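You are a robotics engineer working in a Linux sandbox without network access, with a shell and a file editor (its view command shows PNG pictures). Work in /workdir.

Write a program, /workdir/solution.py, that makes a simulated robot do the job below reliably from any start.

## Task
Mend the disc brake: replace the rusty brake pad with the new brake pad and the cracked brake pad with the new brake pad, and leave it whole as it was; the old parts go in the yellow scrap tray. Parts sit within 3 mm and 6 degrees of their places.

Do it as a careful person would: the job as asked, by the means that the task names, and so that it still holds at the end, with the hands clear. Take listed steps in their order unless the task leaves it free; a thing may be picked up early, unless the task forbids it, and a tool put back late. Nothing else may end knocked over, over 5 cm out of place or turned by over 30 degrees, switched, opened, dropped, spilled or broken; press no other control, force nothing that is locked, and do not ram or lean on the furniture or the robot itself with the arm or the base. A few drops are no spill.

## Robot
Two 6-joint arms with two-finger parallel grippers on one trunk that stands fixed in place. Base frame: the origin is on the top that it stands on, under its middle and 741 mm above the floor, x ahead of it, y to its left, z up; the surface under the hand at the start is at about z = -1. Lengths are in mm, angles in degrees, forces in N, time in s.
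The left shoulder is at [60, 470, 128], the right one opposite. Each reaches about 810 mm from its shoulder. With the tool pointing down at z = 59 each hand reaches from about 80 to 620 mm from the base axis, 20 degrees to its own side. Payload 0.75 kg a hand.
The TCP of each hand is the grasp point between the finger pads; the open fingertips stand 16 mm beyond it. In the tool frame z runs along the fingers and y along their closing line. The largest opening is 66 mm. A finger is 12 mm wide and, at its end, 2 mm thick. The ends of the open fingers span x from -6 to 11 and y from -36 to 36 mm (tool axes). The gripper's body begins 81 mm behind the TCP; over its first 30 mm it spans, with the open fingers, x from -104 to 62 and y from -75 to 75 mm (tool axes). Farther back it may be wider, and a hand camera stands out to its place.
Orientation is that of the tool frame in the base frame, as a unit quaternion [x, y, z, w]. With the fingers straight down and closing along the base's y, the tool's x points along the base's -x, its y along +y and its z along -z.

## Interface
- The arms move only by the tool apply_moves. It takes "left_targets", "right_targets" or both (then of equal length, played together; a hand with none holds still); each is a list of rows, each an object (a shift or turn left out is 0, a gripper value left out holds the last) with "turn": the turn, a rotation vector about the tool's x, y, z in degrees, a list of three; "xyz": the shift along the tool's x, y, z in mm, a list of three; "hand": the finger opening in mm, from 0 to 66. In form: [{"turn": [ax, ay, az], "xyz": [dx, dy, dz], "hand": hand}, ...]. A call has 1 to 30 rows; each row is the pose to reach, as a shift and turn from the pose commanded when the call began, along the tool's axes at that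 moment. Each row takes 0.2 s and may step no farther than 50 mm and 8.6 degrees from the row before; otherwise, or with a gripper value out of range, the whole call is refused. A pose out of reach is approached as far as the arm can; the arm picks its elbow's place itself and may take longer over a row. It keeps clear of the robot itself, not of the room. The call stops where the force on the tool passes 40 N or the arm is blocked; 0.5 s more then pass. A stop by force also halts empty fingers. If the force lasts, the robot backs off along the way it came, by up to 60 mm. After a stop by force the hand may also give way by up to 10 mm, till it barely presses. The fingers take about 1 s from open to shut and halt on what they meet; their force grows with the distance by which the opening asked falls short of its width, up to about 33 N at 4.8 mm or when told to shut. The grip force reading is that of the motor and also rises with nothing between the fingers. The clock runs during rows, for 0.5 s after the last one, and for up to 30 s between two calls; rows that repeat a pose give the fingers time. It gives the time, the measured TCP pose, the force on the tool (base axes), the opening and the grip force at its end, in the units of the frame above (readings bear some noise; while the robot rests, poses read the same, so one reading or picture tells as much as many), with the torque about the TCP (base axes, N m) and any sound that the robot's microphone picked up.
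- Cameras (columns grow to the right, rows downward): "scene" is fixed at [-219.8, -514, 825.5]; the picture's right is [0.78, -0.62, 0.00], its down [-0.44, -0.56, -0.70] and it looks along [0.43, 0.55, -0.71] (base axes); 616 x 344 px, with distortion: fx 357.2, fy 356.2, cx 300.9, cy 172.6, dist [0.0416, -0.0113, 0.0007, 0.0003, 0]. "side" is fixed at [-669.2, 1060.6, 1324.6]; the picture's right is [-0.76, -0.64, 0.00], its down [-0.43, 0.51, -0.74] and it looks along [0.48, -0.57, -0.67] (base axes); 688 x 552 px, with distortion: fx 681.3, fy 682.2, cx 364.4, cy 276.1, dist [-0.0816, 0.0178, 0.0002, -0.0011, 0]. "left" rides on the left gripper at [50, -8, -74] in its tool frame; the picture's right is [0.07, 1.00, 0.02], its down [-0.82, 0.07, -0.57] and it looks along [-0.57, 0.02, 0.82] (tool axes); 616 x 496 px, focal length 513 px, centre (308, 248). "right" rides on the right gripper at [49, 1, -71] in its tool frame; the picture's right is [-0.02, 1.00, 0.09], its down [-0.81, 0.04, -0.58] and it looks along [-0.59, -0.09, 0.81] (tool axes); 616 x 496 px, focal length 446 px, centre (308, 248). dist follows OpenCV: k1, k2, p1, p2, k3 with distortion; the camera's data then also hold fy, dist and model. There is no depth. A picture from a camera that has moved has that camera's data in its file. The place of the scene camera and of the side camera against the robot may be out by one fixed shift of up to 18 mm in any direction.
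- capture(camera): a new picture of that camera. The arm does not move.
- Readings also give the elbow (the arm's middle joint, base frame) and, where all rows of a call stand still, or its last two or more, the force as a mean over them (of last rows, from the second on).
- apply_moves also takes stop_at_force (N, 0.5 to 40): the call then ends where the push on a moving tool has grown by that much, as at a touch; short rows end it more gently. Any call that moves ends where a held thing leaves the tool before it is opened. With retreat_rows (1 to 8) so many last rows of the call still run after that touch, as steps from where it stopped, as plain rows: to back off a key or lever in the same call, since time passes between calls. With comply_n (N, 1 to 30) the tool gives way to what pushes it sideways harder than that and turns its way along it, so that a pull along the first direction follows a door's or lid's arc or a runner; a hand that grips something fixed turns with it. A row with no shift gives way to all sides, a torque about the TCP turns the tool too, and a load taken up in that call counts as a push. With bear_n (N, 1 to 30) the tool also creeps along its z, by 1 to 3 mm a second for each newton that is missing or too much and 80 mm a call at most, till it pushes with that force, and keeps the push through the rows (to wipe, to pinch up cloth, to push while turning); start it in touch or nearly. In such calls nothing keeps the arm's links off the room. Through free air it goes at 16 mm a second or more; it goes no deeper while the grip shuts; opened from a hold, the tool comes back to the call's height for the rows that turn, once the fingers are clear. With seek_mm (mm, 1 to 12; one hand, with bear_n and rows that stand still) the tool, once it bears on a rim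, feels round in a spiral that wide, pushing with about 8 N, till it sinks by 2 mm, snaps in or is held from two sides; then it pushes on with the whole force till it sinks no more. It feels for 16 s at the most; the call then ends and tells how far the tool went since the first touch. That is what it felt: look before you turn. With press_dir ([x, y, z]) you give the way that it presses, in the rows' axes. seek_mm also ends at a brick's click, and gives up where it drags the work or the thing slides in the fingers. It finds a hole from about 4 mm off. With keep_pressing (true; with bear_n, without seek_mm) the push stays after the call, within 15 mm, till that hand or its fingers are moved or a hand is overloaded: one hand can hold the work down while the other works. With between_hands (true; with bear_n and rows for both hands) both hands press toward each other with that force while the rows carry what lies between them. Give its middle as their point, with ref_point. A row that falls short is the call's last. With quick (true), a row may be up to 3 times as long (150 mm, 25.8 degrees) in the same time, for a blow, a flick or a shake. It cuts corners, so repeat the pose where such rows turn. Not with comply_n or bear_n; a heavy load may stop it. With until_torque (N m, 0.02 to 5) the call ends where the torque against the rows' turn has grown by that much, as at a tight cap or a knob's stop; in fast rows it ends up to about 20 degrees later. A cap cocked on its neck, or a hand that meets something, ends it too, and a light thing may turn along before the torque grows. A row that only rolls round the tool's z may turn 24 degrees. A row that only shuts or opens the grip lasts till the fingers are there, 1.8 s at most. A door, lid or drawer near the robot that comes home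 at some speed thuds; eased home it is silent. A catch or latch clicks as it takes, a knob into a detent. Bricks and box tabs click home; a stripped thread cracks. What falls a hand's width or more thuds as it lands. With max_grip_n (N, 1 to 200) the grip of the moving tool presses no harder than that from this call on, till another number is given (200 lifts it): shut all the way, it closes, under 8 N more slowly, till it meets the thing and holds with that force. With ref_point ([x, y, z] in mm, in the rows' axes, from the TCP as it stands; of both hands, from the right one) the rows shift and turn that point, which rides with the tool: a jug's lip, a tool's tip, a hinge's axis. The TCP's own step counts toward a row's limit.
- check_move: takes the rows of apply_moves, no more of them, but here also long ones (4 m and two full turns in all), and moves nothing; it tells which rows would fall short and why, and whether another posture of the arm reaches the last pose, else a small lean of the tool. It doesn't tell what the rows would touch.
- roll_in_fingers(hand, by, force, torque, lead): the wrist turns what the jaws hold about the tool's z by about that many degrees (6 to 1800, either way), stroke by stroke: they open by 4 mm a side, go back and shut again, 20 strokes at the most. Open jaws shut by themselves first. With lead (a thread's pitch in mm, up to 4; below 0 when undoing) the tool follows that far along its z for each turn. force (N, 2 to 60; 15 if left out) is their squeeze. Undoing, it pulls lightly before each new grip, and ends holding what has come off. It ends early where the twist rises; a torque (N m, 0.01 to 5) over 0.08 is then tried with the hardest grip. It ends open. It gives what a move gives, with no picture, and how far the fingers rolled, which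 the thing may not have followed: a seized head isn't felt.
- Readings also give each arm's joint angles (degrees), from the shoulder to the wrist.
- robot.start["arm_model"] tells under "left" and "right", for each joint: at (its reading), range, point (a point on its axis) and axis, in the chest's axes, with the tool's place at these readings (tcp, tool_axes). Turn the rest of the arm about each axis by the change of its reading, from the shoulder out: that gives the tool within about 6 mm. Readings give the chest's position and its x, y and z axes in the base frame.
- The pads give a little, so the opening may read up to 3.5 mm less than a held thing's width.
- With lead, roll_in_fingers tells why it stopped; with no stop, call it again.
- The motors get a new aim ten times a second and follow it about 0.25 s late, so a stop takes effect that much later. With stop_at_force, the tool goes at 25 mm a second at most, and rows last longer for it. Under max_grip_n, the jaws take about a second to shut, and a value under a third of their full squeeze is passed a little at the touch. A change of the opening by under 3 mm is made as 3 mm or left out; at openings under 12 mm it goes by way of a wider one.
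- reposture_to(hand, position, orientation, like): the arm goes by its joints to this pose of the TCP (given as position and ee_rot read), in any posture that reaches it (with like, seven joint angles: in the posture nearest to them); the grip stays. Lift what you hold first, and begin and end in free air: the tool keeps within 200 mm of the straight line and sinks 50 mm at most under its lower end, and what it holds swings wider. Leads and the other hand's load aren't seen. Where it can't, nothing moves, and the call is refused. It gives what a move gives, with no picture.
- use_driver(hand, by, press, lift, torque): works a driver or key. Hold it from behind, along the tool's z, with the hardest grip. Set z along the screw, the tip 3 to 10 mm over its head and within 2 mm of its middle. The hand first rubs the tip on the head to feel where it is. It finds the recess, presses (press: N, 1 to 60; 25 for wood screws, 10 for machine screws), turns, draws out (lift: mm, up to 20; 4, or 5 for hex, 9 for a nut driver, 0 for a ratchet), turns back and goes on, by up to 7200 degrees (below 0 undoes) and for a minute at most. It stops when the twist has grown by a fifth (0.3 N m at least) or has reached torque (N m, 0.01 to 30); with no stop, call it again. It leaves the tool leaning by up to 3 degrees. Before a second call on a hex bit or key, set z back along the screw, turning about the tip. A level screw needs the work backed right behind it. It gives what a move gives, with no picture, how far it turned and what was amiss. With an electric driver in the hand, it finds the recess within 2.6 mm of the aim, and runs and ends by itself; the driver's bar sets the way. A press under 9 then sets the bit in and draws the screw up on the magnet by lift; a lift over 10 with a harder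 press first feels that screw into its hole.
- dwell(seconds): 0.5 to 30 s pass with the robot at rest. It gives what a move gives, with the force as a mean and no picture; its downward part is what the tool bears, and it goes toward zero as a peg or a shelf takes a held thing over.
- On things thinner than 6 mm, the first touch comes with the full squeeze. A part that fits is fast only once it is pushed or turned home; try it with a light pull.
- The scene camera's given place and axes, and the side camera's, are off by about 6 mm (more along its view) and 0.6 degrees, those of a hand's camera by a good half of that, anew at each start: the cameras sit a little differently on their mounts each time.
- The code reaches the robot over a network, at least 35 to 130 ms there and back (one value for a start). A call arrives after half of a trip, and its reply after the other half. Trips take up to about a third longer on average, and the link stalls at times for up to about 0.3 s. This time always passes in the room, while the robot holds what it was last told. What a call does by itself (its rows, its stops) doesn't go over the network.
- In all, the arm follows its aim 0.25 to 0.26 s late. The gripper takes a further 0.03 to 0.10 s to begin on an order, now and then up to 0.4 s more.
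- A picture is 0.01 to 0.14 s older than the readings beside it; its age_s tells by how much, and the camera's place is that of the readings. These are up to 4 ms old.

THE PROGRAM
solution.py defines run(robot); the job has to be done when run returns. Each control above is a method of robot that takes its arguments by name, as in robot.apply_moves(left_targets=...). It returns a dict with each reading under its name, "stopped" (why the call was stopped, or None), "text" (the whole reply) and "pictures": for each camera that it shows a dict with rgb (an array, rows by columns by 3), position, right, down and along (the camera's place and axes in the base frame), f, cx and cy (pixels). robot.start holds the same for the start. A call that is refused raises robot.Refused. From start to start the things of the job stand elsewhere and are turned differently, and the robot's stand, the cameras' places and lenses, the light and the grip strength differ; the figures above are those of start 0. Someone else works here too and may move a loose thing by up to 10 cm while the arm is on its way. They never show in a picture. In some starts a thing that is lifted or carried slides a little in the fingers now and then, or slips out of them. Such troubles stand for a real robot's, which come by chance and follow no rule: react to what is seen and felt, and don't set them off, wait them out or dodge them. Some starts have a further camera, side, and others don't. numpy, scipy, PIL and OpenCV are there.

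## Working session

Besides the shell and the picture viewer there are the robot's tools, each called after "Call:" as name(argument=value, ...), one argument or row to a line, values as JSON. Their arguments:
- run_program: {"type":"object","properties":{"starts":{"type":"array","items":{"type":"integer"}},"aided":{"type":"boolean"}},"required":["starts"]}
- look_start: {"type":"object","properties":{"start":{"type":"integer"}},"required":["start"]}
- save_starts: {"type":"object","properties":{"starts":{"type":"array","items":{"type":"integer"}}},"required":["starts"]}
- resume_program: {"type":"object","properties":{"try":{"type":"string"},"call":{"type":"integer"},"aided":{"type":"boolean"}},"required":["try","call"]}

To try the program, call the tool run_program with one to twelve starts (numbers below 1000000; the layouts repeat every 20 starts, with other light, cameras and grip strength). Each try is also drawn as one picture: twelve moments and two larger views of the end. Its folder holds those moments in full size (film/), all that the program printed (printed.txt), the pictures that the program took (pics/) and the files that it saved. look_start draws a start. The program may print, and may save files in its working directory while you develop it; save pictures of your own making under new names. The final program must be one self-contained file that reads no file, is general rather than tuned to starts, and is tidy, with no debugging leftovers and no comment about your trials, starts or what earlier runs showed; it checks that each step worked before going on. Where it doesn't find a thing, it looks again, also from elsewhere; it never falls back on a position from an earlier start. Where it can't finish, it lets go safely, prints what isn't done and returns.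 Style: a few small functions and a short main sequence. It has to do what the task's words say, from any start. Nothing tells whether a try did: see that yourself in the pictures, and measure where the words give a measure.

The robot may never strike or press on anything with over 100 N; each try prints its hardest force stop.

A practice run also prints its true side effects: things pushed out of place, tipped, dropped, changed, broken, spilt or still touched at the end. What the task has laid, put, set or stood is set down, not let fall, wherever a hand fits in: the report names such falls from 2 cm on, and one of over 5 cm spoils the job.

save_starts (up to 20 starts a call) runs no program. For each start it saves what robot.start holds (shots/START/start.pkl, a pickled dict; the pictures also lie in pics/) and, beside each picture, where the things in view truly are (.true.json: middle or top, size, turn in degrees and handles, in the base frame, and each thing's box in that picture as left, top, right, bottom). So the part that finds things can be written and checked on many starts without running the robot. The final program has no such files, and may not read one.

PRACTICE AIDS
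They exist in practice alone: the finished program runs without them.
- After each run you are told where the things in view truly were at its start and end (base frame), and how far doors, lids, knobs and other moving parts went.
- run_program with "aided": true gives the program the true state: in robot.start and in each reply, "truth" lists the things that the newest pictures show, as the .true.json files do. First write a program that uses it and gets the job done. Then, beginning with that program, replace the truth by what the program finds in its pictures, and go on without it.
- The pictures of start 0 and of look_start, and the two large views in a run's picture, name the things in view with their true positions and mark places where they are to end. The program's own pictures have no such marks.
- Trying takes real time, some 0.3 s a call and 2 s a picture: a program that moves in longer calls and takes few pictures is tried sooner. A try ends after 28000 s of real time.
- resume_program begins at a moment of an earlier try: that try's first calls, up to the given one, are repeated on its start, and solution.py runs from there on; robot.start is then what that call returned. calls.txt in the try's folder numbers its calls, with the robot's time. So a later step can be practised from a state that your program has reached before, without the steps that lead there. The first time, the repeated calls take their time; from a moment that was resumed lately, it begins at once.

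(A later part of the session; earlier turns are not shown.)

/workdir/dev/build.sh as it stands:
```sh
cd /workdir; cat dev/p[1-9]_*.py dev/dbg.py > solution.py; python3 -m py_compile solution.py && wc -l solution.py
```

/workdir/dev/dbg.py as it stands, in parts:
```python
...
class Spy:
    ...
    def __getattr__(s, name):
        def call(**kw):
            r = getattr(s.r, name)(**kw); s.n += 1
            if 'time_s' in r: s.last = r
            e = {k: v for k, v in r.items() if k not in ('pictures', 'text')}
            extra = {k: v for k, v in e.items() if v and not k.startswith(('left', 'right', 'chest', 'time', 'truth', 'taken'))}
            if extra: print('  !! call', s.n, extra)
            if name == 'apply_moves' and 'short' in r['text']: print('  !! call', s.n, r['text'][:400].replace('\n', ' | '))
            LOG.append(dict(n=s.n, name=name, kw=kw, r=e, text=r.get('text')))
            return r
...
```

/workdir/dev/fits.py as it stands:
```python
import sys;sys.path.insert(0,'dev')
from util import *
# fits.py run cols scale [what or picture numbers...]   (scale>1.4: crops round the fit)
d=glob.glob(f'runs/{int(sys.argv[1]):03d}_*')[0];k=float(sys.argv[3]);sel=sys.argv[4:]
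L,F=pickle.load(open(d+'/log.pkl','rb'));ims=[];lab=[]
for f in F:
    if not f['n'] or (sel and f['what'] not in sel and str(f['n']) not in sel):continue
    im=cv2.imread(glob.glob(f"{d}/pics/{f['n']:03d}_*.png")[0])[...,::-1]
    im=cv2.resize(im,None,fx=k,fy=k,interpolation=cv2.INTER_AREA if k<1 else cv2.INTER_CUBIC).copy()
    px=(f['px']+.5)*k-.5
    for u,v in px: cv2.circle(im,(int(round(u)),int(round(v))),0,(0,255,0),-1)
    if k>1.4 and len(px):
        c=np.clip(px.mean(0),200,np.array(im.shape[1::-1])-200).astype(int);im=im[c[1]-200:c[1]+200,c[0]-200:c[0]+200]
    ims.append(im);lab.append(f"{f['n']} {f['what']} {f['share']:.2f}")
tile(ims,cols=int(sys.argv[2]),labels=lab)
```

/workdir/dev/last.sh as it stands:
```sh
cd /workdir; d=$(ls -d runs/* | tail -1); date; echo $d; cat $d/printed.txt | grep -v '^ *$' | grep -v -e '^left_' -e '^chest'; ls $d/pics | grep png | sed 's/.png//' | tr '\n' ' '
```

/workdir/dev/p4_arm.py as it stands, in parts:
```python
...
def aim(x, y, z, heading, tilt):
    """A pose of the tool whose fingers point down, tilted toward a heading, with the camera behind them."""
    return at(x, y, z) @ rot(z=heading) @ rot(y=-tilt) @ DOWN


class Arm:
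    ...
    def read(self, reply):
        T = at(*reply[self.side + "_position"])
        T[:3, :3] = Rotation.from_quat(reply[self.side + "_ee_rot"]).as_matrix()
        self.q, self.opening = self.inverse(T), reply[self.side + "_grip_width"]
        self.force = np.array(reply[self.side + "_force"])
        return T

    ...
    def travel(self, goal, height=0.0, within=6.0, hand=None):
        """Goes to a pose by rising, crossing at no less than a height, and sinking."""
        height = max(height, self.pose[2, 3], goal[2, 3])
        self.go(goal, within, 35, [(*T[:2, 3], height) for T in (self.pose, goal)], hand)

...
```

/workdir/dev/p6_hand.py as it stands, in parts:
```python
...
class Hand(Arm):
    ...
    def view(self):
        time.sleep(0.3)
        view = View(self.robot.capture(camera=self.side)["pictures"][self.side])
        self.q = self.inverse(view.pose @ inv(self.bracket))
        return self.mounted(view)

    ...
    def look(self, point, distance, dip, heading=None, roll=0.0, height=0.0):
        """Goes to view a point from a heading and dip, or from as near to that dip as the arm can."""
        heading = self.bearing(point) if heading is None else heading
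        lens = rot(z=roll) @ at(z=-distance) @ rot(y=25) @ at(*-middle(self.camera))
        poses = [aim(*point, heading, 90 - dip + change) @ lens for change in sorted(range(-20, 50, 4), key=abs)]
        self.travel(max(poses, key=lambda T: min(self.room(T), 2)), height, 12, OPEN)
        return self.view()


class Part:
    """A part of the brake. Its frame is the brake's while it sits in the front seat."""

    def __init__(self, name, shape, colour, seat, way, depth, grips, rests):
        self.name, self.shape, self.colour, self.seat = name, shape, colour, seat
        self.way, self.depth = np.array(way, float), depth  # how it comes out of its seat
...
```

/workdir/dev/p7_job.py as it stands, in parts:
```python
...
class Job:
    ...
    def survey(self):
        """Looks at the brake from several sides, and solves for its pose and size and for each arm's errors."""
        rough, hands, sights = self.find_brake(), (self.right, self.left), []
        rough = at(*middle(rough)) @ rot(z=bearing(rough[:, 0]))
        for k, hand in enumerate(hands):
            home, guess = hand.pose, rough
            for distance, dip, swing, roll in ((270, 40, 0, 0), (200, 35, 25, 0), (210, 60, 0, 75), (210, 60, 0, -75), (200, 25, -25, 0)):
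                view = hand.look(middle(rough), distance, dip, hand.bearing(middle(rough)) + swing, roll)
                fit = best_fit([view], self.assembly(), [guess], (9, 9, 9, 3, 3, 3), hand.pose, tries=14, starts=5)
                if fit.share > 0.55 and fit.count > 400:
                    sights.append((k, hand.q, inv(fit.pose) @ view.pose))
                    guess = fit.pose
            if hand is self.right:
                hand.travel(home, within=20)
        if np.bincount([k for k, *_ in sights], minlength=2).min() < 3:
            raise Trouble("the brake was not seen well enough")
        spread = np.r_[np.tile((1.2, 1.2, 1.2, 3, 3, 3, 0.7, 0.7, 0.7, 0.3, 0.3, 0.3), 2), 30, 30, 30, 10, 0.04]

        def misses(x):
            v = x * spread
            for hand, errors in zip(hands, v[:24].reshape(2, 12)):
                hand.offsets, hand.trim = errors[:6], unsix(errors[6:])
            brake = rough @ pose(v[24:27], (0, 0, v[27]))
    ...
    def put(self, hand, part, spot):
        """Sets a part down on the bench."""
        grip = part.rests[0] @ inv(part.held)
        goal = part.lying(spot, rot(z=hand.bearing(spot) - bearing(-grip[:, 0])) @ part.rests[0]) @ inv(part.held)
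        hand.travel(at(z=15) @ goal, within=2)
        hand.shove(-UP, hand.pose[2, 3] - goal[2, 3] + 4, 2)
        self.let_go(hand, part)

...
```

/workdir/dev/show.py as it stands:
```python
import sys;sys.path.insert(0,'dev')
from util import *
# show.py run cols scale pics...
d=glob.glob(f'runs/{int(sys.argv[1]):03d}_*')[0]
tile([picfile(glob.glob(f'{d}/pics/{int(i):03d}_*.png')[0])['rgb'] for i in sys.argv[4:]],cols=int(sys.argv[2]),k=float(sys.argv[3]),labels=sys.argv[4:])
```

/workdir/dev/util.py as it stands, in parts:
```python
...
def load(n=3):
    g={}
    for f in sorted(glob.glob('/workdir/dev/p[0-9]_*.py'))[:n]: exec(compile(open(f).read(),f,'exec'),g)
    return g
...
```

```bash
cd /workdir && bash dev/last.sh | cut -c1-200
```

```text
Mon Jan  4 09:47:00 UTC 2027
runs/008_start7
0 __init__ [ 2.66  1.18 -4.65 -0.26  0.11 -0.22] share 1.00 205
0 __init__ [ 0.26  1.88 -0.25  0.    0.45 -0.37] share 1.00 198
2 find_brake [ 6.79 17.16 -6.16 -3.16 -3.46  4.17] share 0.79 1337
4 survey [-4.15 12.75  0.12  3.9   1.62 -2.07] share 0.76 1265
6 survey [ 2.03  9.33  4.65 -1.42  0.38 -0.61] share 0.83 1024
8 survey [-3.05 -2.12 -1.6   0.37  0.08  0.33] share 0.83 1234
11 survey [  2.88 -14.2   -9.59   2.55   0.42   1.71] share 0.86 1228
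13 survey [-0.97  5.22 -1.49 -0.61 -0.09 -0.41] share 0.80 1208
16 survey [ -4.15 -26.   -18.84   1.27  -3.22  -2.02] share 0.78 1212
18 survey [9.59 0.56 3.24 1.91 0.3  0.36] share 0.74 1107
20 survey [-3.65 -1.94  3.35 -0.62  0.02  0.72] share 0.83 1316
23 survey [-6.47 -4.   -9.76 -0.29 -2.72 -2.65] share 0.86 1079
25 survey [ 1.48  4.14 -6.24 -0.88 -0.22 -0.26] share 0.75 1081
survey [ -0.23  -0.41  -0.15   4.18  -0.99  -0.13  -0.07  -0.32  -0.17  -0.23  -0.    -0.     0.43   0.16   0.39   1.92   3.47   1.38   0.08   0.22  -0.12   0.2   -0.12   0.01 -21.65  11.76  10.27
   0.31  -0.01] rms [0.36 0.4  0.44 0.36 0.72 2.73 0.76 0.29 0.34 1.56]
brake [214.9  -19.81 136.04   0.     0.    -1.42] s 0.9875 table 1.7458635958441278
spot [ 410.   -400.      1.75] 100.0
spot [ 500.   -295.      1.75] 91.04332724788131
29 anchor [ 0.03  0.2   0.06 -0.05  0.03 -0.01] share 0.83 1033
grasp pad cover room 44.03342123377865 [ 67.62   8.44  94.02   6.34  56.03 -25.32]
  off [ 0.09 -0.61 -0.42  0.1   0.02  0.04] opening 46.2 46.607725881599116
  !! call 40 {'heard': 'pop'}
   shove 40 0.0 5.1 [-0.39 -0.07  0.  ] [-0.22  0.21  0.29] [-0.7 -1.  -3.6] 46.2
   shove 41 0.0 7.5 [ 0.78 -0.4   0.  ] [-0.39  0.03 -0.21] [ 0.7  0.  -2.4] 46.2
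   shove 42 1.6 13.8 [0.   0.36 0.  ] [ 0.12  0.16 -0.04] [-0.3  1.3 -2.7] 46.2
   shove 43 0.8 18.1 [0.48 1.02 0.  ] [ 0.2  -0.1   0.12] [ 0.5  0.9 -3.4] 46.2
   shove 44 1.2 23.5 [0.81 0.07 0.  ] [ 0.2  -0.35 -0.12] [ 1.4  0.6 -2.6] 46.2
   shove 45 1.0 28.4 [ 0.47 -0.11  0.  ] [ 0.11 -0.14  0.16] [-1.  -2.5 -2.4] 46.2
   shove 46 1.0 33.6 [-0.32  0.19  0.  ] [-0.11  0.11  0.3 ] [-0.4 -1.7 -2.5] 46.2
   shove 47 1.0 38.3 [0.99 0.03 0.  ] [-0.29 -0.23 -0.2 ] [-0.7  0.5 -3.1] 46.2
   shove 48 1.1 43.1 [0.14 0.31 0.  ] [ 0.06  0.05 -0.01] [ 0.4  0.4 -2. ] 46.2
   shove 49 1.2 49.2 [-0.02  1.06  0.  ] [ 0.13 -0.03  0.14] [ 1.1  0.8 -3.2] 46.2
   shove 50 0.6 53.2 [0.65 0.15 0.  ] [-0.02 -0.17  0.08] [ 0.2  0.1 -2.4] 46.2
   shove 51 1.2 60.8 [-0.41  0.91  0.  ] [0.15 0.14 0.26] [-0.5 -0.7 -2.5] 46.2
   shove 52 0.0 65.4 [-0.78 -0.11  0.  ] [-0.18  0.21  0.1 ] [ 0.6  0.1 -1.6] 46.2
  !! call 55 {'stopped': 'stopped in row 16 (right hand): the held thing left the tool; the commanded pose is now the measured one', 'heard': 'thud', 'stopped in row 16 (right hand)': 'the held thing 
Traceback (most recent call last):
  File "solution.py", line 883, in run
    try: main(SPY)
         ~~~~^^^^^
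  File "solution.py", line 842, in main
    job.put(job.right, part, spot)
    ~~~~~~~^^^^^^^^^^^^^^^^^^^^^^^
  File "solution.py", line 762, in put
    hand.travel(at(z=15) @ goal, within=2)
    ~~~~~~~~~~~^^^^^^^^^^^^^^^^^^^^^^^^^^^
  File "solution.py", line 487, in travel
    self.go(goal, within, 35, [(*T[:2, 3], height) for T in (self.pose, goal)], hand)
    ~~~~~~~^^^^^^^^^^^^^^^^^^^^^^^^^^^^^^^^^^^^^^^^^^^^^^^^^^^^^^^^^^^^^^^^^^^^^^^^^^
  File "solution.py", line 477, in go
    raise Trouble(f"the {self.side} arm was stopped")
<run_path>.Trouble: the right arm was stopped
END calls 55 time 93.0 cpu 12
000_left 000_right 000_scene 000_side 002_right 005_right 007_right 010_right 014_right 017_right 021_left 023_left 026_left 030_left 033_left 035_right 038_right 
```

```bash
cd /workdir && sed -n '1,12p;58,70p' runs/008_start7/calls.txt | tr '\n' ';'; python3 -c "
import pickle
L,F=pickle.load(open('runs/008_start7/log.pkl','rb'))
print(L[-1]['text'][:700]);print([(round(r['xyz'][0]),round(r['xyz'][1]),round(r['xyz'][2])) for r in L[-1]['kw']['right_targets']]);print(L[1]['text'][:300],L[1]['r'].keys())"
```

```text
1 4.2 s apply_moves;2 4.7 s capture;3 7.6 s apply_moves;4 7.9 s capture;5 10.8 s apply_moves;6 11.1 s capture;7 15.3 s apply_moves;8 15.6 s capture;9 21.1 s apply_moves;10 23.2 s apply_moves;11 23.6 s capture;12 28.2 s apply_moves;time_s: 93.0
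left_position: [248.7, 62.8, 191.5]
left_ee_rot: [0.695, 0.632, -0.251, 0.233]
left_force: [0.7, -0.6, 0.7]
left_wrist_torque: [0.05, 0.04, -0.03]
left_grip_width: 65.9
left_grip_force: 0.2
left_joint angles: [54.4, -0.8, 0.0, 107.1, 34.8, 46.8, -59.2]
left_elbow: [91.9, 425.1, 429.0]
right_position: [403.0, -408.6, 154.7]
right_ee_rot: [-0.216, 0.957, 0.02, 0.191]
right_force: [-0.4, 0.9, -0.5]
right_wrist_torque: [-0.05, -0.05, 0.0]
right_grip_width: 0.0
right_grip_force: 22.8
right_joint angles: [7.8, -13.3, 0.0, 121.5, 5.3, 50.0, -20.4]
right_elbow: [49.1, -471.0, 434.1]
right joints allow a turn about the tool's z of: [190.0, -150.0]
chest position: [0.0, -0.0, 128.0]
chest
[(33, -17, -15), (62, -33, -26), (91, -48, -37), (120, -64, -48), (149, -79, -58), (178, -93, -69), (207, -108, -80), (236, -123, -91), (264, -139, -101), (292, -157, -109), (320, -174, -122), (349, -190, -133), (369, -189, -106), (378, -186, -73), (390, -183, -41), (402, -181, -9), (414, -178, 23), (426, -176, 55)]
taken dict_keys(['stopped', 'taken', 'truth'])
```

View /workdir/runs/008_start7/film.png

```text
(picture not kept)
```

```bash
cd /workdir && python3 - <<'E'
t=open('dev/p7_job.py').read()
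t=t.replace("""            if hand is self.right:
                hand.travel(home, within=20)
""","""            hand.retire()
""").replace("home, guess = hand.pose, rough","guess = rough")
t=t.replace("""        job.put(job.right, part, spot)
""","""        job.put(job.right, part, spot)
    job.right.retire()
""")
open('dev/p7_job.py','w').write(t)
t=open('dev/p6_hand.py').read()
t=t.replace('''        return self.view()

''','''        return self.view()

    def retire(self):
        """Goes up and to its own side, out of the other hand's way."""
        side = np.sign(self.shoulder[1])
        self.travel(aim(*self.shoulder + (160, -190 * side, 200), -50 * side, 10), within=25)

''',1)
open('dev/p6_hand.py','w').write(t)
t=open('dev/fits.py').read()
t=t.replace("ims=[];lab=[]","ims=[];lab=[]\nfiles=dict(zip([e['n'] for e in L if e['name']=='capture'],sorted((f for f in glob.glob(d+'/pics/*.png') if '/000_' not in f),key=lambda f:int(f.split('/')[-1].split('_')[0]))))")
t=t.replace("""glob.glob(f"{d}/pics/{f['n']:03d}_*.png")[0]""","files[f['n']]")
open('dev/fits.py','w').write(t)
t=open('dev/dbg.py').read()
t=t.replace("if extra: print('  !! call', s.n, extra)","if extra: print('  !! call', s.n, (e.get('stopped') or '')[:90], e.get('heard') or '', [k for k in extra if not k.startswith(('stopped', 'heard'))] or '')")
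open('dev/dbg.py','w').write(t)
E
cat > dev/log.sh <<'E'
# log.sh run [grep pattern]
cd /workdir; for d in runs/$(printf %03d $1)_*; do echo $d; grep -v '^ *$' $d/printed.txt | grep -v -e '^ *[~^]*$' | grep -E -e "${2:-.}" | sed 's/  */ /g; s/\[ /[/g' | cut -c1-${3:-170}; done
E
bash dev/build.sh
```

```text
892 solution.py
```

Call:
run_program(
  starts=[7,0,19],
  aided=true,
)

```text
start 7: the program ran to its end; ended at 373 s after 276 calls; force stops 0; side effects: none; picture: runs/009_start7/film.png
truly, at the start (base frame, mm): new brake pad middle [160.0, -284.0, 54.0], turned -92.0 degrees; new brake pad middle [218.0, -286.0, 54.0], turned -92.0 degrees; pad pin middle [209.0, -26.0, 145.0], turned -92.0 degrees; pad cover middle [220.0, -26.0, 152.0], turned -92.0 degrees; rusty brake pad middle [207.0, -26.0, 142.0], turned -92.0 degrees; cracked brake pad middle [232.0, -27.0, 142.0], turned 88.0 degrees; yellow scrap tray top [205.0, 268.0, 3.0], turned -84.0 degrees; scrap tray middle [205.0, 268.0, 16.0], turned -84.0 degrees; leaflet middle [589.0, 263.0, 127.0], turned -87.0 degrees; brake cleaner can middle [674.0, 579.0, 99.0], turned -115.0 degrees
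truly, at the end (base frame, mm): new brake pad middle [161.0, -285.0, 54.0], turned -92.0 degrees; new brake pad middle [232.0, -26.0, 142.0], turned 87.0 degrees; pad pin middle [504.0, -302.0, 5.0], turned -68.0 degrees; pad cover middle [409.0, -404.0, 16.0], turned -170.0 degrees; rusty brake pad middle [204.0, 303.0, 10.0], turned 99.0 degrees; cracked brake pad middle [214.0, 231.0, 10.0], turned -82.0 degrees; yellow scrap tray top [205.0, 268.0, 3.0], turned -84.0 degrees; scrap tray middle [205.0, 268.0, 16.0], turned -84.0 degrees; leaflet middle [589.0, 263.0, 127.0], turned -87.0 degrees

start 0: the program ran to its end; ended at 359 s after 251 calls; force stops 0; side effects: brake new0 is still touched; picture: runs/009_start0/film.png
truly, at the start (base frame, mm): new brake pad middle [168.0, -274.0, 54.0], turned -79.0 degrees; new brake pad middle [224.0, -263.0, 54.0], turned -79.0 degrees; pad pin middle [157.0, -11.0, 144.0], turned -79.0 degrees; pad cover middle [167.0, -9.0, 151.0], turned -79.0 degrees; rusty brake pad middle [155.0, -11.0, 142.0], turned -79.0 degrees; cracked brake pad middle [180.0, -7.0, 142.0], turned 101.0 degrees; yellow scrap tray top [112.0, 254.0, 3.0], turned -76.0 degrees; leaflet middle [378.0, 395.0, 126.0], turned -80.0 degrees; brake cleaner can middle [506.0, 663.0, 108.0], turned -51.0 degrees; hydraulic fluid bottle middle [611.0, -87.0, 103.0], turned -53.0 degrees; scrap tray middle [112.0, 254.0, 16.0], turned -76.0 degrees
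truly, at the end (base frame, mm): new brake pad middle [147.0, -12.0, 205.0], turned 101.0 degrees; new brake pad middle [180.0, -7.0, 142.0], turned 100.0 degrees; pad pin middle [504.0, -304.0, 4.0], turned -70.0 degrees; pad cover middle [415.0, -390.0, 15.0], turned -169.0 degrees; rusty brake pad middle [107.0, 286.0, 10.0], turned 107.0 degrees; cracked brake pad middle [125.0, 225.0, 10.0], turned 101.0 degrees; yellow scrap tray top [112.0, 254.0, 3.0], turned -76.0 degrees; scrap tray middle [112.0, 254.0, 16.0], turned -76.0 degrees

start 19: the program ran to its end; ended at 24 s after 10 calls; force stops 0; side effects: none; picture: runs/009_start19/film.png
truly, at the start (base frame, mm): new brake pad middle [277.0, -258.0, 46.0], turned -90.0 degrees; new brake pad middle [333.0, -258.0, 46.0], turned -90.0 degrees; pad pin middle [314.0, 2.0, 134.0], turned -90.0 degrees; pad cover middle [325.0, 2.0, 141.0], turned -90.0 degrees; rusty brake pad middle [312.0, 2.0, 132.0], turned -90.0 degrees; cracked brake pad middle [337.0, 2.0, 132.0], turned 90.0 degrees; yellow scrap tray top [295.0, 290.0, -4.0], turned -95.0 degrees; scrap tray middle [295.0, 290.0, 10.0], turned -95.0 degrees; leaflet middle [588.0, 281.0, 132.0], turned -98.0 degrees
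truly, at the end (base frame, mm): new brake pad middle [277.0, -258.0, 46.0], turned -90.0 degrees; new brake pad middle [333.0, -258.0, 46.0], turned -90.0 degrees; pad pin middle [314.0, 2.0, 134.0], turned -90.0 degrees; pad cover middle [325.0, 2.0, 141.0], turned -90.0 degrees; rusty brake pad middle [312.0, 2.0, 132.0], turned -90.0 degrees; cracked brake pad middle [337.0, 2.0, 132.0], turned 90.0 degrees; yellow scrap tray top [295.0, 290.0, -4.0], turned -95.0 degrees; scrap tray middle [295.0, 290.0, 10.0], turned -95.0 degrees; hydraulic fluid bottle middle [739.0, -131.0, 101.0], turned -39.0 degrees
```

```bash
cd /workdir && bash dev/log.sh 9 | grep -v -e __init__ -e '^[0-9]* survey' | awk '/shove/{printf "%s:%s/%s ", $2,$3,$4; s=1; next} {if(s)print ""; s=0; print}' | grep -v -e '^ File' -e 'Traceback' -e 'try: main' | head -230
```

```text
runs/009_start0
2 find_brake [4.32 11.39 4.4 1.21 -0.19 4.71] share 0.76 1493
survey [-0.15 0.07 -0.26 -0.36 1.59 0.18 -0.07 -0.16 -0.25 -0.18 -0.23 0. -0.87 -0.32 0.06 0.47 -0.73 2.18 -0.4 0.08 -0.04 -0.12 -0.09 0.02 -0.29 -10.95 -0.18
 -0.36 -0.02] rms [0.15 1.21 0.39 0.43 0.89 1.42 0.51 0.27 0.58 0.43]
brake [164.44 -9.45 136.21 0. 0. 10.35] s 0.9845 table 2.3246626408644886
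spot [410. -400. 2.32] 100.0
spot [500. -310. 2.32] 87.27922061357856
30 anchor [0.04 0.23 0.77 -0.2 -0.16 -0.02] share 0.78 1078
grasp pad cover room 42.908815094960765 [72.52 8.03 94.12 14.1 54.91 -33.61]
 off [0.14 -0.25 0.69 -0.07 0.03 0.02] opening 46.2 46.46659844886886
 !! call 39 pop 
39:0.0/4.0 40:0.6/7.8 41:1.4/13.1 42:1.2/17.7 43:1.4/23.9 44:0.7/26.9 45:1.9/33.1 46:1.2/37.1 47:1.8/42.7 48:1.4/47.2 49:1.7/52.2 50:1.7/57.4 51:1.6/62.2 52:2.4/67.7 58:0.0/4.8 59:0.2/9.0 60:1.0/14.6 61:1.0/16.4 62:2.0/16.6 63:2.0/16.6 
68 anchor [0.68 -0.28 -0.66 0.06 -0.16 0.1 ] share 0.71 1128
grasp pad pin room 26.79346191296066 [77.96 2.52 106.63 16.21 42.49 58.6 ]
 off [-0.18 -0.21 0.2 0.11 -0.12 -0.27] opening 14.8 16.34206640362761
74:0.0/0.2 75:1.7/0.1 76:3.4/0.2 77:5.2/0.2 78:6.9/0.2 79:8.7/0.3 80:10.4/0.4 81:12.1/0.5 82:13.8/0.6 83:15.5/2.6 84:16.6/9.4 85:16.0/11.3 86:17.2/17.4 87:16.7/20.2 88:17.6/25.5 89:17.5/32.4 
 !! call 90 pop 
90:16.9/78.7 91:2.2/86.1 96:0.0/6.1 97:0.0/11.3 98:0.0/15.4 99:2.0/15.6 100:2.0/15.6 
tray (112.89619445800781, 255.19259643554688) (138.28343200683594, 176.379638671875) 13.885249137878418
108 anchor [-0.05 0. 0.12 -0. 0.12 0.11] share 0.82 846
grasp rusty pad room 30.291322680007738 [-78.82 4.4 99.5 -0.61 42.29 -2.02]
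 off [-1.25 -0.71 0.18 -0.03 -0.34 0.27] opening 3.6 4.430078241947243
118:0.0/1.9 119:1.6/4.1 120:3.1/8.1 121:3.6/12.8 122:3.7/18.0 123:3.6/21.1 124:4.6/27.3 125:4.0/29.0 126:5.7/37.7 127:3.7/44.6 128:2.8/48.4 129:4.2/53.2 
scrap [(12, array([-0.42, -0.7 , -0.58])), (26, array([-0.7 , 0.42, -0.58])), (25, array([0.42, 0.7 , -0.58])), (12, array([0.7 , -0.42, -0.58]))] [-98.39 12.02 123.93 17
136:0.0/5.7 137:1.4/10.4 
tray (113.37046813964844, 254.19943237304688) (138.69888305664062, 176.8113555908203) 13.862470626831055
145 anchor [0.51 -0.34 -0.07 -0.15 -0.37 -0.09] share 0.78 643
grasp cracked pad room 29.93601235539233 [-73.64 4.44 99.64 -4.92 41.94 5.38]
 off [0.01 -0.58 0.6 0.15 0.03 -0.01] opening 3.6 4.430078241947243
153:0.0/1.1 154:2.1/5.2 155:2.5/9.7 156:2.8/15.0 157:2.6/20.5 158:2.3/25.2 159:2.5/30.2 160:2.5/34.3 161:3.0/40.1 162:2.5/48.2 163:1.6/52.0 
scrap [(20, array([-0.7 , 0.42, -0.58])), (20, array([-0.42, -0.7 , -0.58])), (19, array([0.7 , -0.42, -0.58])), (20, array([0.42, 0.7 , -0.58]))] [-117.81 -9.22 152.69 6
170:0.0/6.4 171:2.0/12.3 
176 find [2.09 -2.72 0.83 -0.16 -0.05 -1.6 ] share 0.69 544
178 find [0.25 -0.52 0.85 -0.12 0.06 -0.06] share 0.78 536
grasp new rear pad room 21.36693553589319 [64.39 0.97 118.65 -14.34 80.27 148.63]
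 off [0.01 0.05 -0.17 0.14 -0.04 0.04] opening 3.6 4.430078241947243
191 anchor [-0.15 0.42 0.55 0.28 0.29 -0.1 ] share 0.75 440
193 anchor [-0.78 0.93 -0.37 0.21 0.12 0.48] share 0.82 380
193 sight [-2.35 -1.33 -1.93 0.35 0.17 -0.39] share 0.76 1014
 sight [0.94 1.84 65.48 -0.39 -0.31 0.41]
197 anchor [0.87 -0.03 0.13 0.04 -0.15 -0.17] share 0.79 429
199 anchor [-0.06 -0.78 0.01 -0.21 0.03 -0.29] share 0.74 351
199 sight [0.43 1.11 0.34 -0.08 0.32 -0.09] share 0.76 1038
 sight [-1.3 -0.49 43.19 -0.5 -0.06 0.37]
203:0.0/-2.2 204:0.7/2.0 205:0.5/6.1 206:0.5/9.4 208:0.0/14.2 209:0.5/17.4 210:1.6/20.9 211:2.5/29.2 212:0.5/32.6 213:1.5/38.6 214:0.9/39.2 215:3.7/39.3 216:6.7/39.3 217:9.8/39.3 218:12.8/39.3 219:15.8/39.3 220:18.8/39.3 221:21.8/39.3 222:24.9/39.4 223:27.9/39.6 224:30.9/42.4 225:32.0/43.9 
228 anchor [-0.15 -0.12 -0.02 -0.04 0.08 -0.01] share 0.77 361
230 anchor [-0.45 1.18 -0.12 0.3 -0.04 0.4 ] share 0.81 393
230 sight [-2.42 0.42 -3.79 0.08 -0.31 0.18] share 0.81 397
 sight [0.06 0.6 0.49 0.17 -0.1 -0.18]
234 find [-7.41 -9.15 8.19 -1.28 -0.68 0.98] share 0.59 553
236 find [2.84 4.49 -6.2 0.78 0.45 8.97] share 0.59 562
grasp new front pad room 12.749920040322621 [73.61 -4.25 124.88 -11.04 81.18 157.25]
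 off [0.76 -0.17 0.06 0.31 0.27 -0.2 ] opening 3.6 4.430078241947243
249 anchor [0.64 -0.67 0.12 -0.19 -0.04 -0.13] share 0.80 583
251 anchor [0.28 -0.08 0.12 -0.09 -0.07 -0.26] share 0.71 607
251 sight [-1.63 1.26 -0.79 2.16 -1.56 10.21] share 0.45 972
 job.install(part, sorted(rack, key=lambda p: -p[0]))
 self.sight(part, mouth)
 raise Trouble(f"the {part.name} is not seen in the hand")
<run_path>.Trouble: the new front pad is not seen in the hand
END calls 251 time 358.4 cpu 19
runs/009_start19
2 find_brake [18.38 25.94 -14.44 -1.5 -3.14 -4.58] share 0.84 1543
 !! call 10 stopped in row 10 (right hand): the arm was blocked (hand on the other arm); the commanded ['stops so far']
 job.survey()
 view = hand.look(middle(rough), distance, dip, hand.bearing(middle(rough)) + swing, roll)
 self.travel(max(poses, key=lambda T: min(self.room(T), 2)), height, 12, OPEN)
 self.go(goal, within, 35, [(*T[:2, 3], height) for T in (self.pose, goal)], hand)
 raise Trouble(f"the {self.side} arm was stopped")
<run_path>.Trouble: the right arm was stopped
END calls 10 time 24.3 cpu 5
runs/009_start7
2 find_brake [7.01 17.42 -6.33 -3.17 -3.44 4.19] share 0.81 1335
survey [-0.25 -0.41 -0.16 4.19 -0.99 -0.14 -0. -0.29 -0.22 -0.23 -0. -0. 0.46 0.2 0.35 1.9 3.49 1.4 0.07 0.18 -0.09 0.19 -0.13 0.01 -21.43 11.78 10.41
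 0.29 -0.01] rms [0.47 0.32 0.49 0.36 0.78 2.94 0.83 0.28 0.26 1.56]
brake [215.03 -19.89 136.01 0. 0. -1.42] s 0.9874 table 1.7190968663525439
spot [410. -400. 1.72] 100.0
spot [500. -295. 1.72] 90.22606893783637
30 anchor [0.07 0.26 -0.06 -0.05 0.03 -0. ] share 0.85 1036
grasp pad cover room 44.04649832864642 [67.62 8.42 94.02 6.34 56.05 -25.32]
 off [1.03 -0.9 -0.1 0.21 0.42 0.16] opening 46.2 46.6058855393709
39:0.0/-0.0 
 !! call 40 pop 
40:3.1/4.2 41:3.5/8.7 42:3.8/13.2 43:4.1/18.7 44:3.8/22.7 45:4.4/28.6 46:3.8/33.3 47:4.0/38.8 48:3.7/44.3 49:3.4/49.2 50:3.5/54.6 51:3.2/59.3 52:3.4/62.8 53:5.2/70.5 61:0.0/5.0 62:0.0/7.6 63:2.0/7.9 64:2.0/7.9 
69 anchor [0.09 -0.43 0.07 -0.15 0.06 -0.01] share 0.79 1068
grasp pad pin room 29.695028897682292 [73.41 3.93 105.37 7.21 43.77 68.26]
 off [-0.67 -0.09 0.36 -0.03 0.01 -0.4 ] opening 14.7 16.391052965117733
75:0.0/0.1 76:1.6/0.2 77:3.2/0.2 78:4.9/0.2 79:6.6/0.1 80:8.3/0.1 81:9.9/0.0 82:11.6/0.1 83:13.3/0.1 84:14.9/0.1 85:16.6/1.5 86:17.8/5.3 87:18.1/8.8 88:18.7/15.4 89:18.2/16.4 90:19.6/23.0 91:19.0/25.4 92:20.0/31.7 93:19.5/32.9 
 !! call 94 pop 
94:20.9/101.8 100:0.0/4.4 101:0.5/9.0 102:0.9/13.3 103:1.6/14.0 104:2.0/14.1 105:2.0/14.1 
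tray (196.2063446044922, 274.3341064453125) (143.25473022460938, 182.25006103515625) 6.8969197273254395
113 anchor [-0.27 0.65 0.41 0.1 -0.01 -0.2 ] share 0.75 949
grasp rusty pad room 30.766486327978484 [-69.71 8.54 93.11 -19.15 42.77 28.98]
 off [1.18 0.55 0.31 0.03 0.24 0.21] opening 3.6 4.443357731507819
122:0.0/1.8 123:1.7/6.4 124:1.9/10.5 125:2.4/16.0 126:2.1/20.4 127:2.4/25.6 128:2.3/29.8 129:2.7/34.8 130:2.7/39.8 131:2.7/46.6 132:1.8/53.1 
scrap [(31, array([-0.51, -0.64, -0.58])), (23, array([-0.64, 0.5 , -0.58])), (25, array([0.51, 0.64, -0.58])), (-3, array([0.64, -0.5 , -0.58]))] [-86.7 6.69 131.38 31.2
139:0.0/6.5 140:2.0/10.9 
tray (195.77847290039062, 274.4285583496094) (143.52456665039062, 182.31381225585938) 6.816800117492676
149 anchor [0.15 -0.57 -0.43 -0.17 -0.01 -0.14] share 0.79 731
grasp cracked pad room 32.94622798865026 [-65.38 11.03 89.64 -21.51 44.95 33.76]
 off [-1.3 0.06 -0.88 -0.34 0.05 0.44] opening 3.6 4.443357731507819
165:0.0/3.3 166:0.9/8.2 167:0.9/12.0 168:1.5/16.3 169:1.9/21.9 170:1.6/27.4 171:1.3/31.1 172:2.0/37.7 173:1.2/43.8 174:0.6/46.4 175:1.8/52.1 
scrap [(17, array([-0.64, 0.5 , -0.58])), (37, array([-0.51, -0.64, -0.58])), (9, array([0.64, -0.5 , -0.58])), (23, array([0.51, 0.64, -0.58]))] [-87.42 17.22 115.65 30.
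183:0.0/4.5 184:0.8/10.3 
189 find [3.38 -0.86 0.44 1.05 -1.37 -0.95] share 0.75 542
191 find [-1.09 -2.39 2.68 -0.89 0.8 -0.63] share 0.75 534
grasp new rear pad room 13.706552210983318 [60.94 -0.4 120.29 -15.98 83.8 156.29]
 off [0.31 -0.75 0.84 -0.06 -0.14 -0.16] opening 3.6 4.443357731507819
206 anchor [-0.35 -0.53 0.74 0.03 -0.3 0.27] share 0.76 527
208 anchor [1.08 1.57 -0.1 0.5 0.19 0.2 ] share 0.81 456
208 sight [-0.9 -0.24 -0.96 0.01 0.17 -0.54] share 0.68 1012
 sight [-0.27 0.93 65.17 -0.35 0.11 0.67]
219 anchor [0.3 0.28 -0.46 -0.01 0.04 0. ] share 0.77 462
221 anchor [-1.17 -1.66 0.55 -0.47 -0.29 -0.14] share 0.77 442
221 sight [-0.18 0.2 0.25 -0.01 0.04 -0.17] share 0.77 1035
 sight [-0.44 -0.76 43. -0.39 -0.04 0.23]
234:0.0/-3.6 235:1.3/-0.3 236:1.7/5.7 237:0.6/7.3 238:2.8/9.3 240:0.0/11.4 241:1.7/15.8 242:2.0/18.8 243:3.3/24.8 244:2.7/29.2 245:3.0/35.4 246:2.3/38.7 247:3.3/38.9 248:6.2/38.8 249:9.2/38.8 250:12.2/38.8 251:15.2/38.8 252:18.2/38.8 253:21.2/38.8 254:24.1/38.8 255:27.1/39.8 256:30.0/40.3 257:32.0/47.3 
260 anchor [-0.22 -0.06 0.18 -0.02 0.01 -0.03] share 0.76 485
262 anchor [1.29 1.29 -0.21 0.4 0.18 0.14] share 0.78 460
262 sight [-3.92 0.13 -7.7 0.27 -0.83 -0.2 ] share 0.82 411
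 sight [-0.1 -0.54 0.85 0.15 -0.23 0.42]
266 find [-4.25 1.42 5.21 3.77 -1.36 9.23] share 0.76 491
268 find [-0.24 -2.69 -2.91 -3.88 0.63 1.27] share 0.67 557
grasp new front pad room 5.2185827559458176 [70.83 -4.06 124.82 -12. 84.59 164.78]
 off [0.28 -0.1 -0.02 -0.07 0.2 0.06] opening 3.6 4.443357731507819
 !! call 276 stopped in row 1 (right hand): the held thing left the tool; the commanded pose is now the 
 job.install(part, sorted(rack, key=lambda p: -p[0]))
 hand.travel(self.out(part, part.depth + 25) @ inv(part.held), within=3)
 self.go(goal, within, 35, [(*T[:2, 3], height) for T in (self.pose, goal)], hand)
 raise Trouble(f"the {self.side} arm was stopped")
<run_path>.Trouble: the right arm was stopped
END calls 276 time 372.8 cpu 18
```

```bash
cd /workdir && sed -i "s|d=glob.glob(f'runs/{int(sys.argv\[1\]):03d}_\*')\[0\]|d=rundir(sys.argv[1])|" dev/fits.py dev/show.py && cat >> dev/util.py <<'E'
def rundir(a):
    r,_,s=a.partition('.');return glob.glob(f'/workdir/runs/{int(r):03d}_start{s or "*"}')[0]
E
python3 dev/fits.py 9.0 3 0.88 176 178 234 236 197 199
```

```text
(no output)
```

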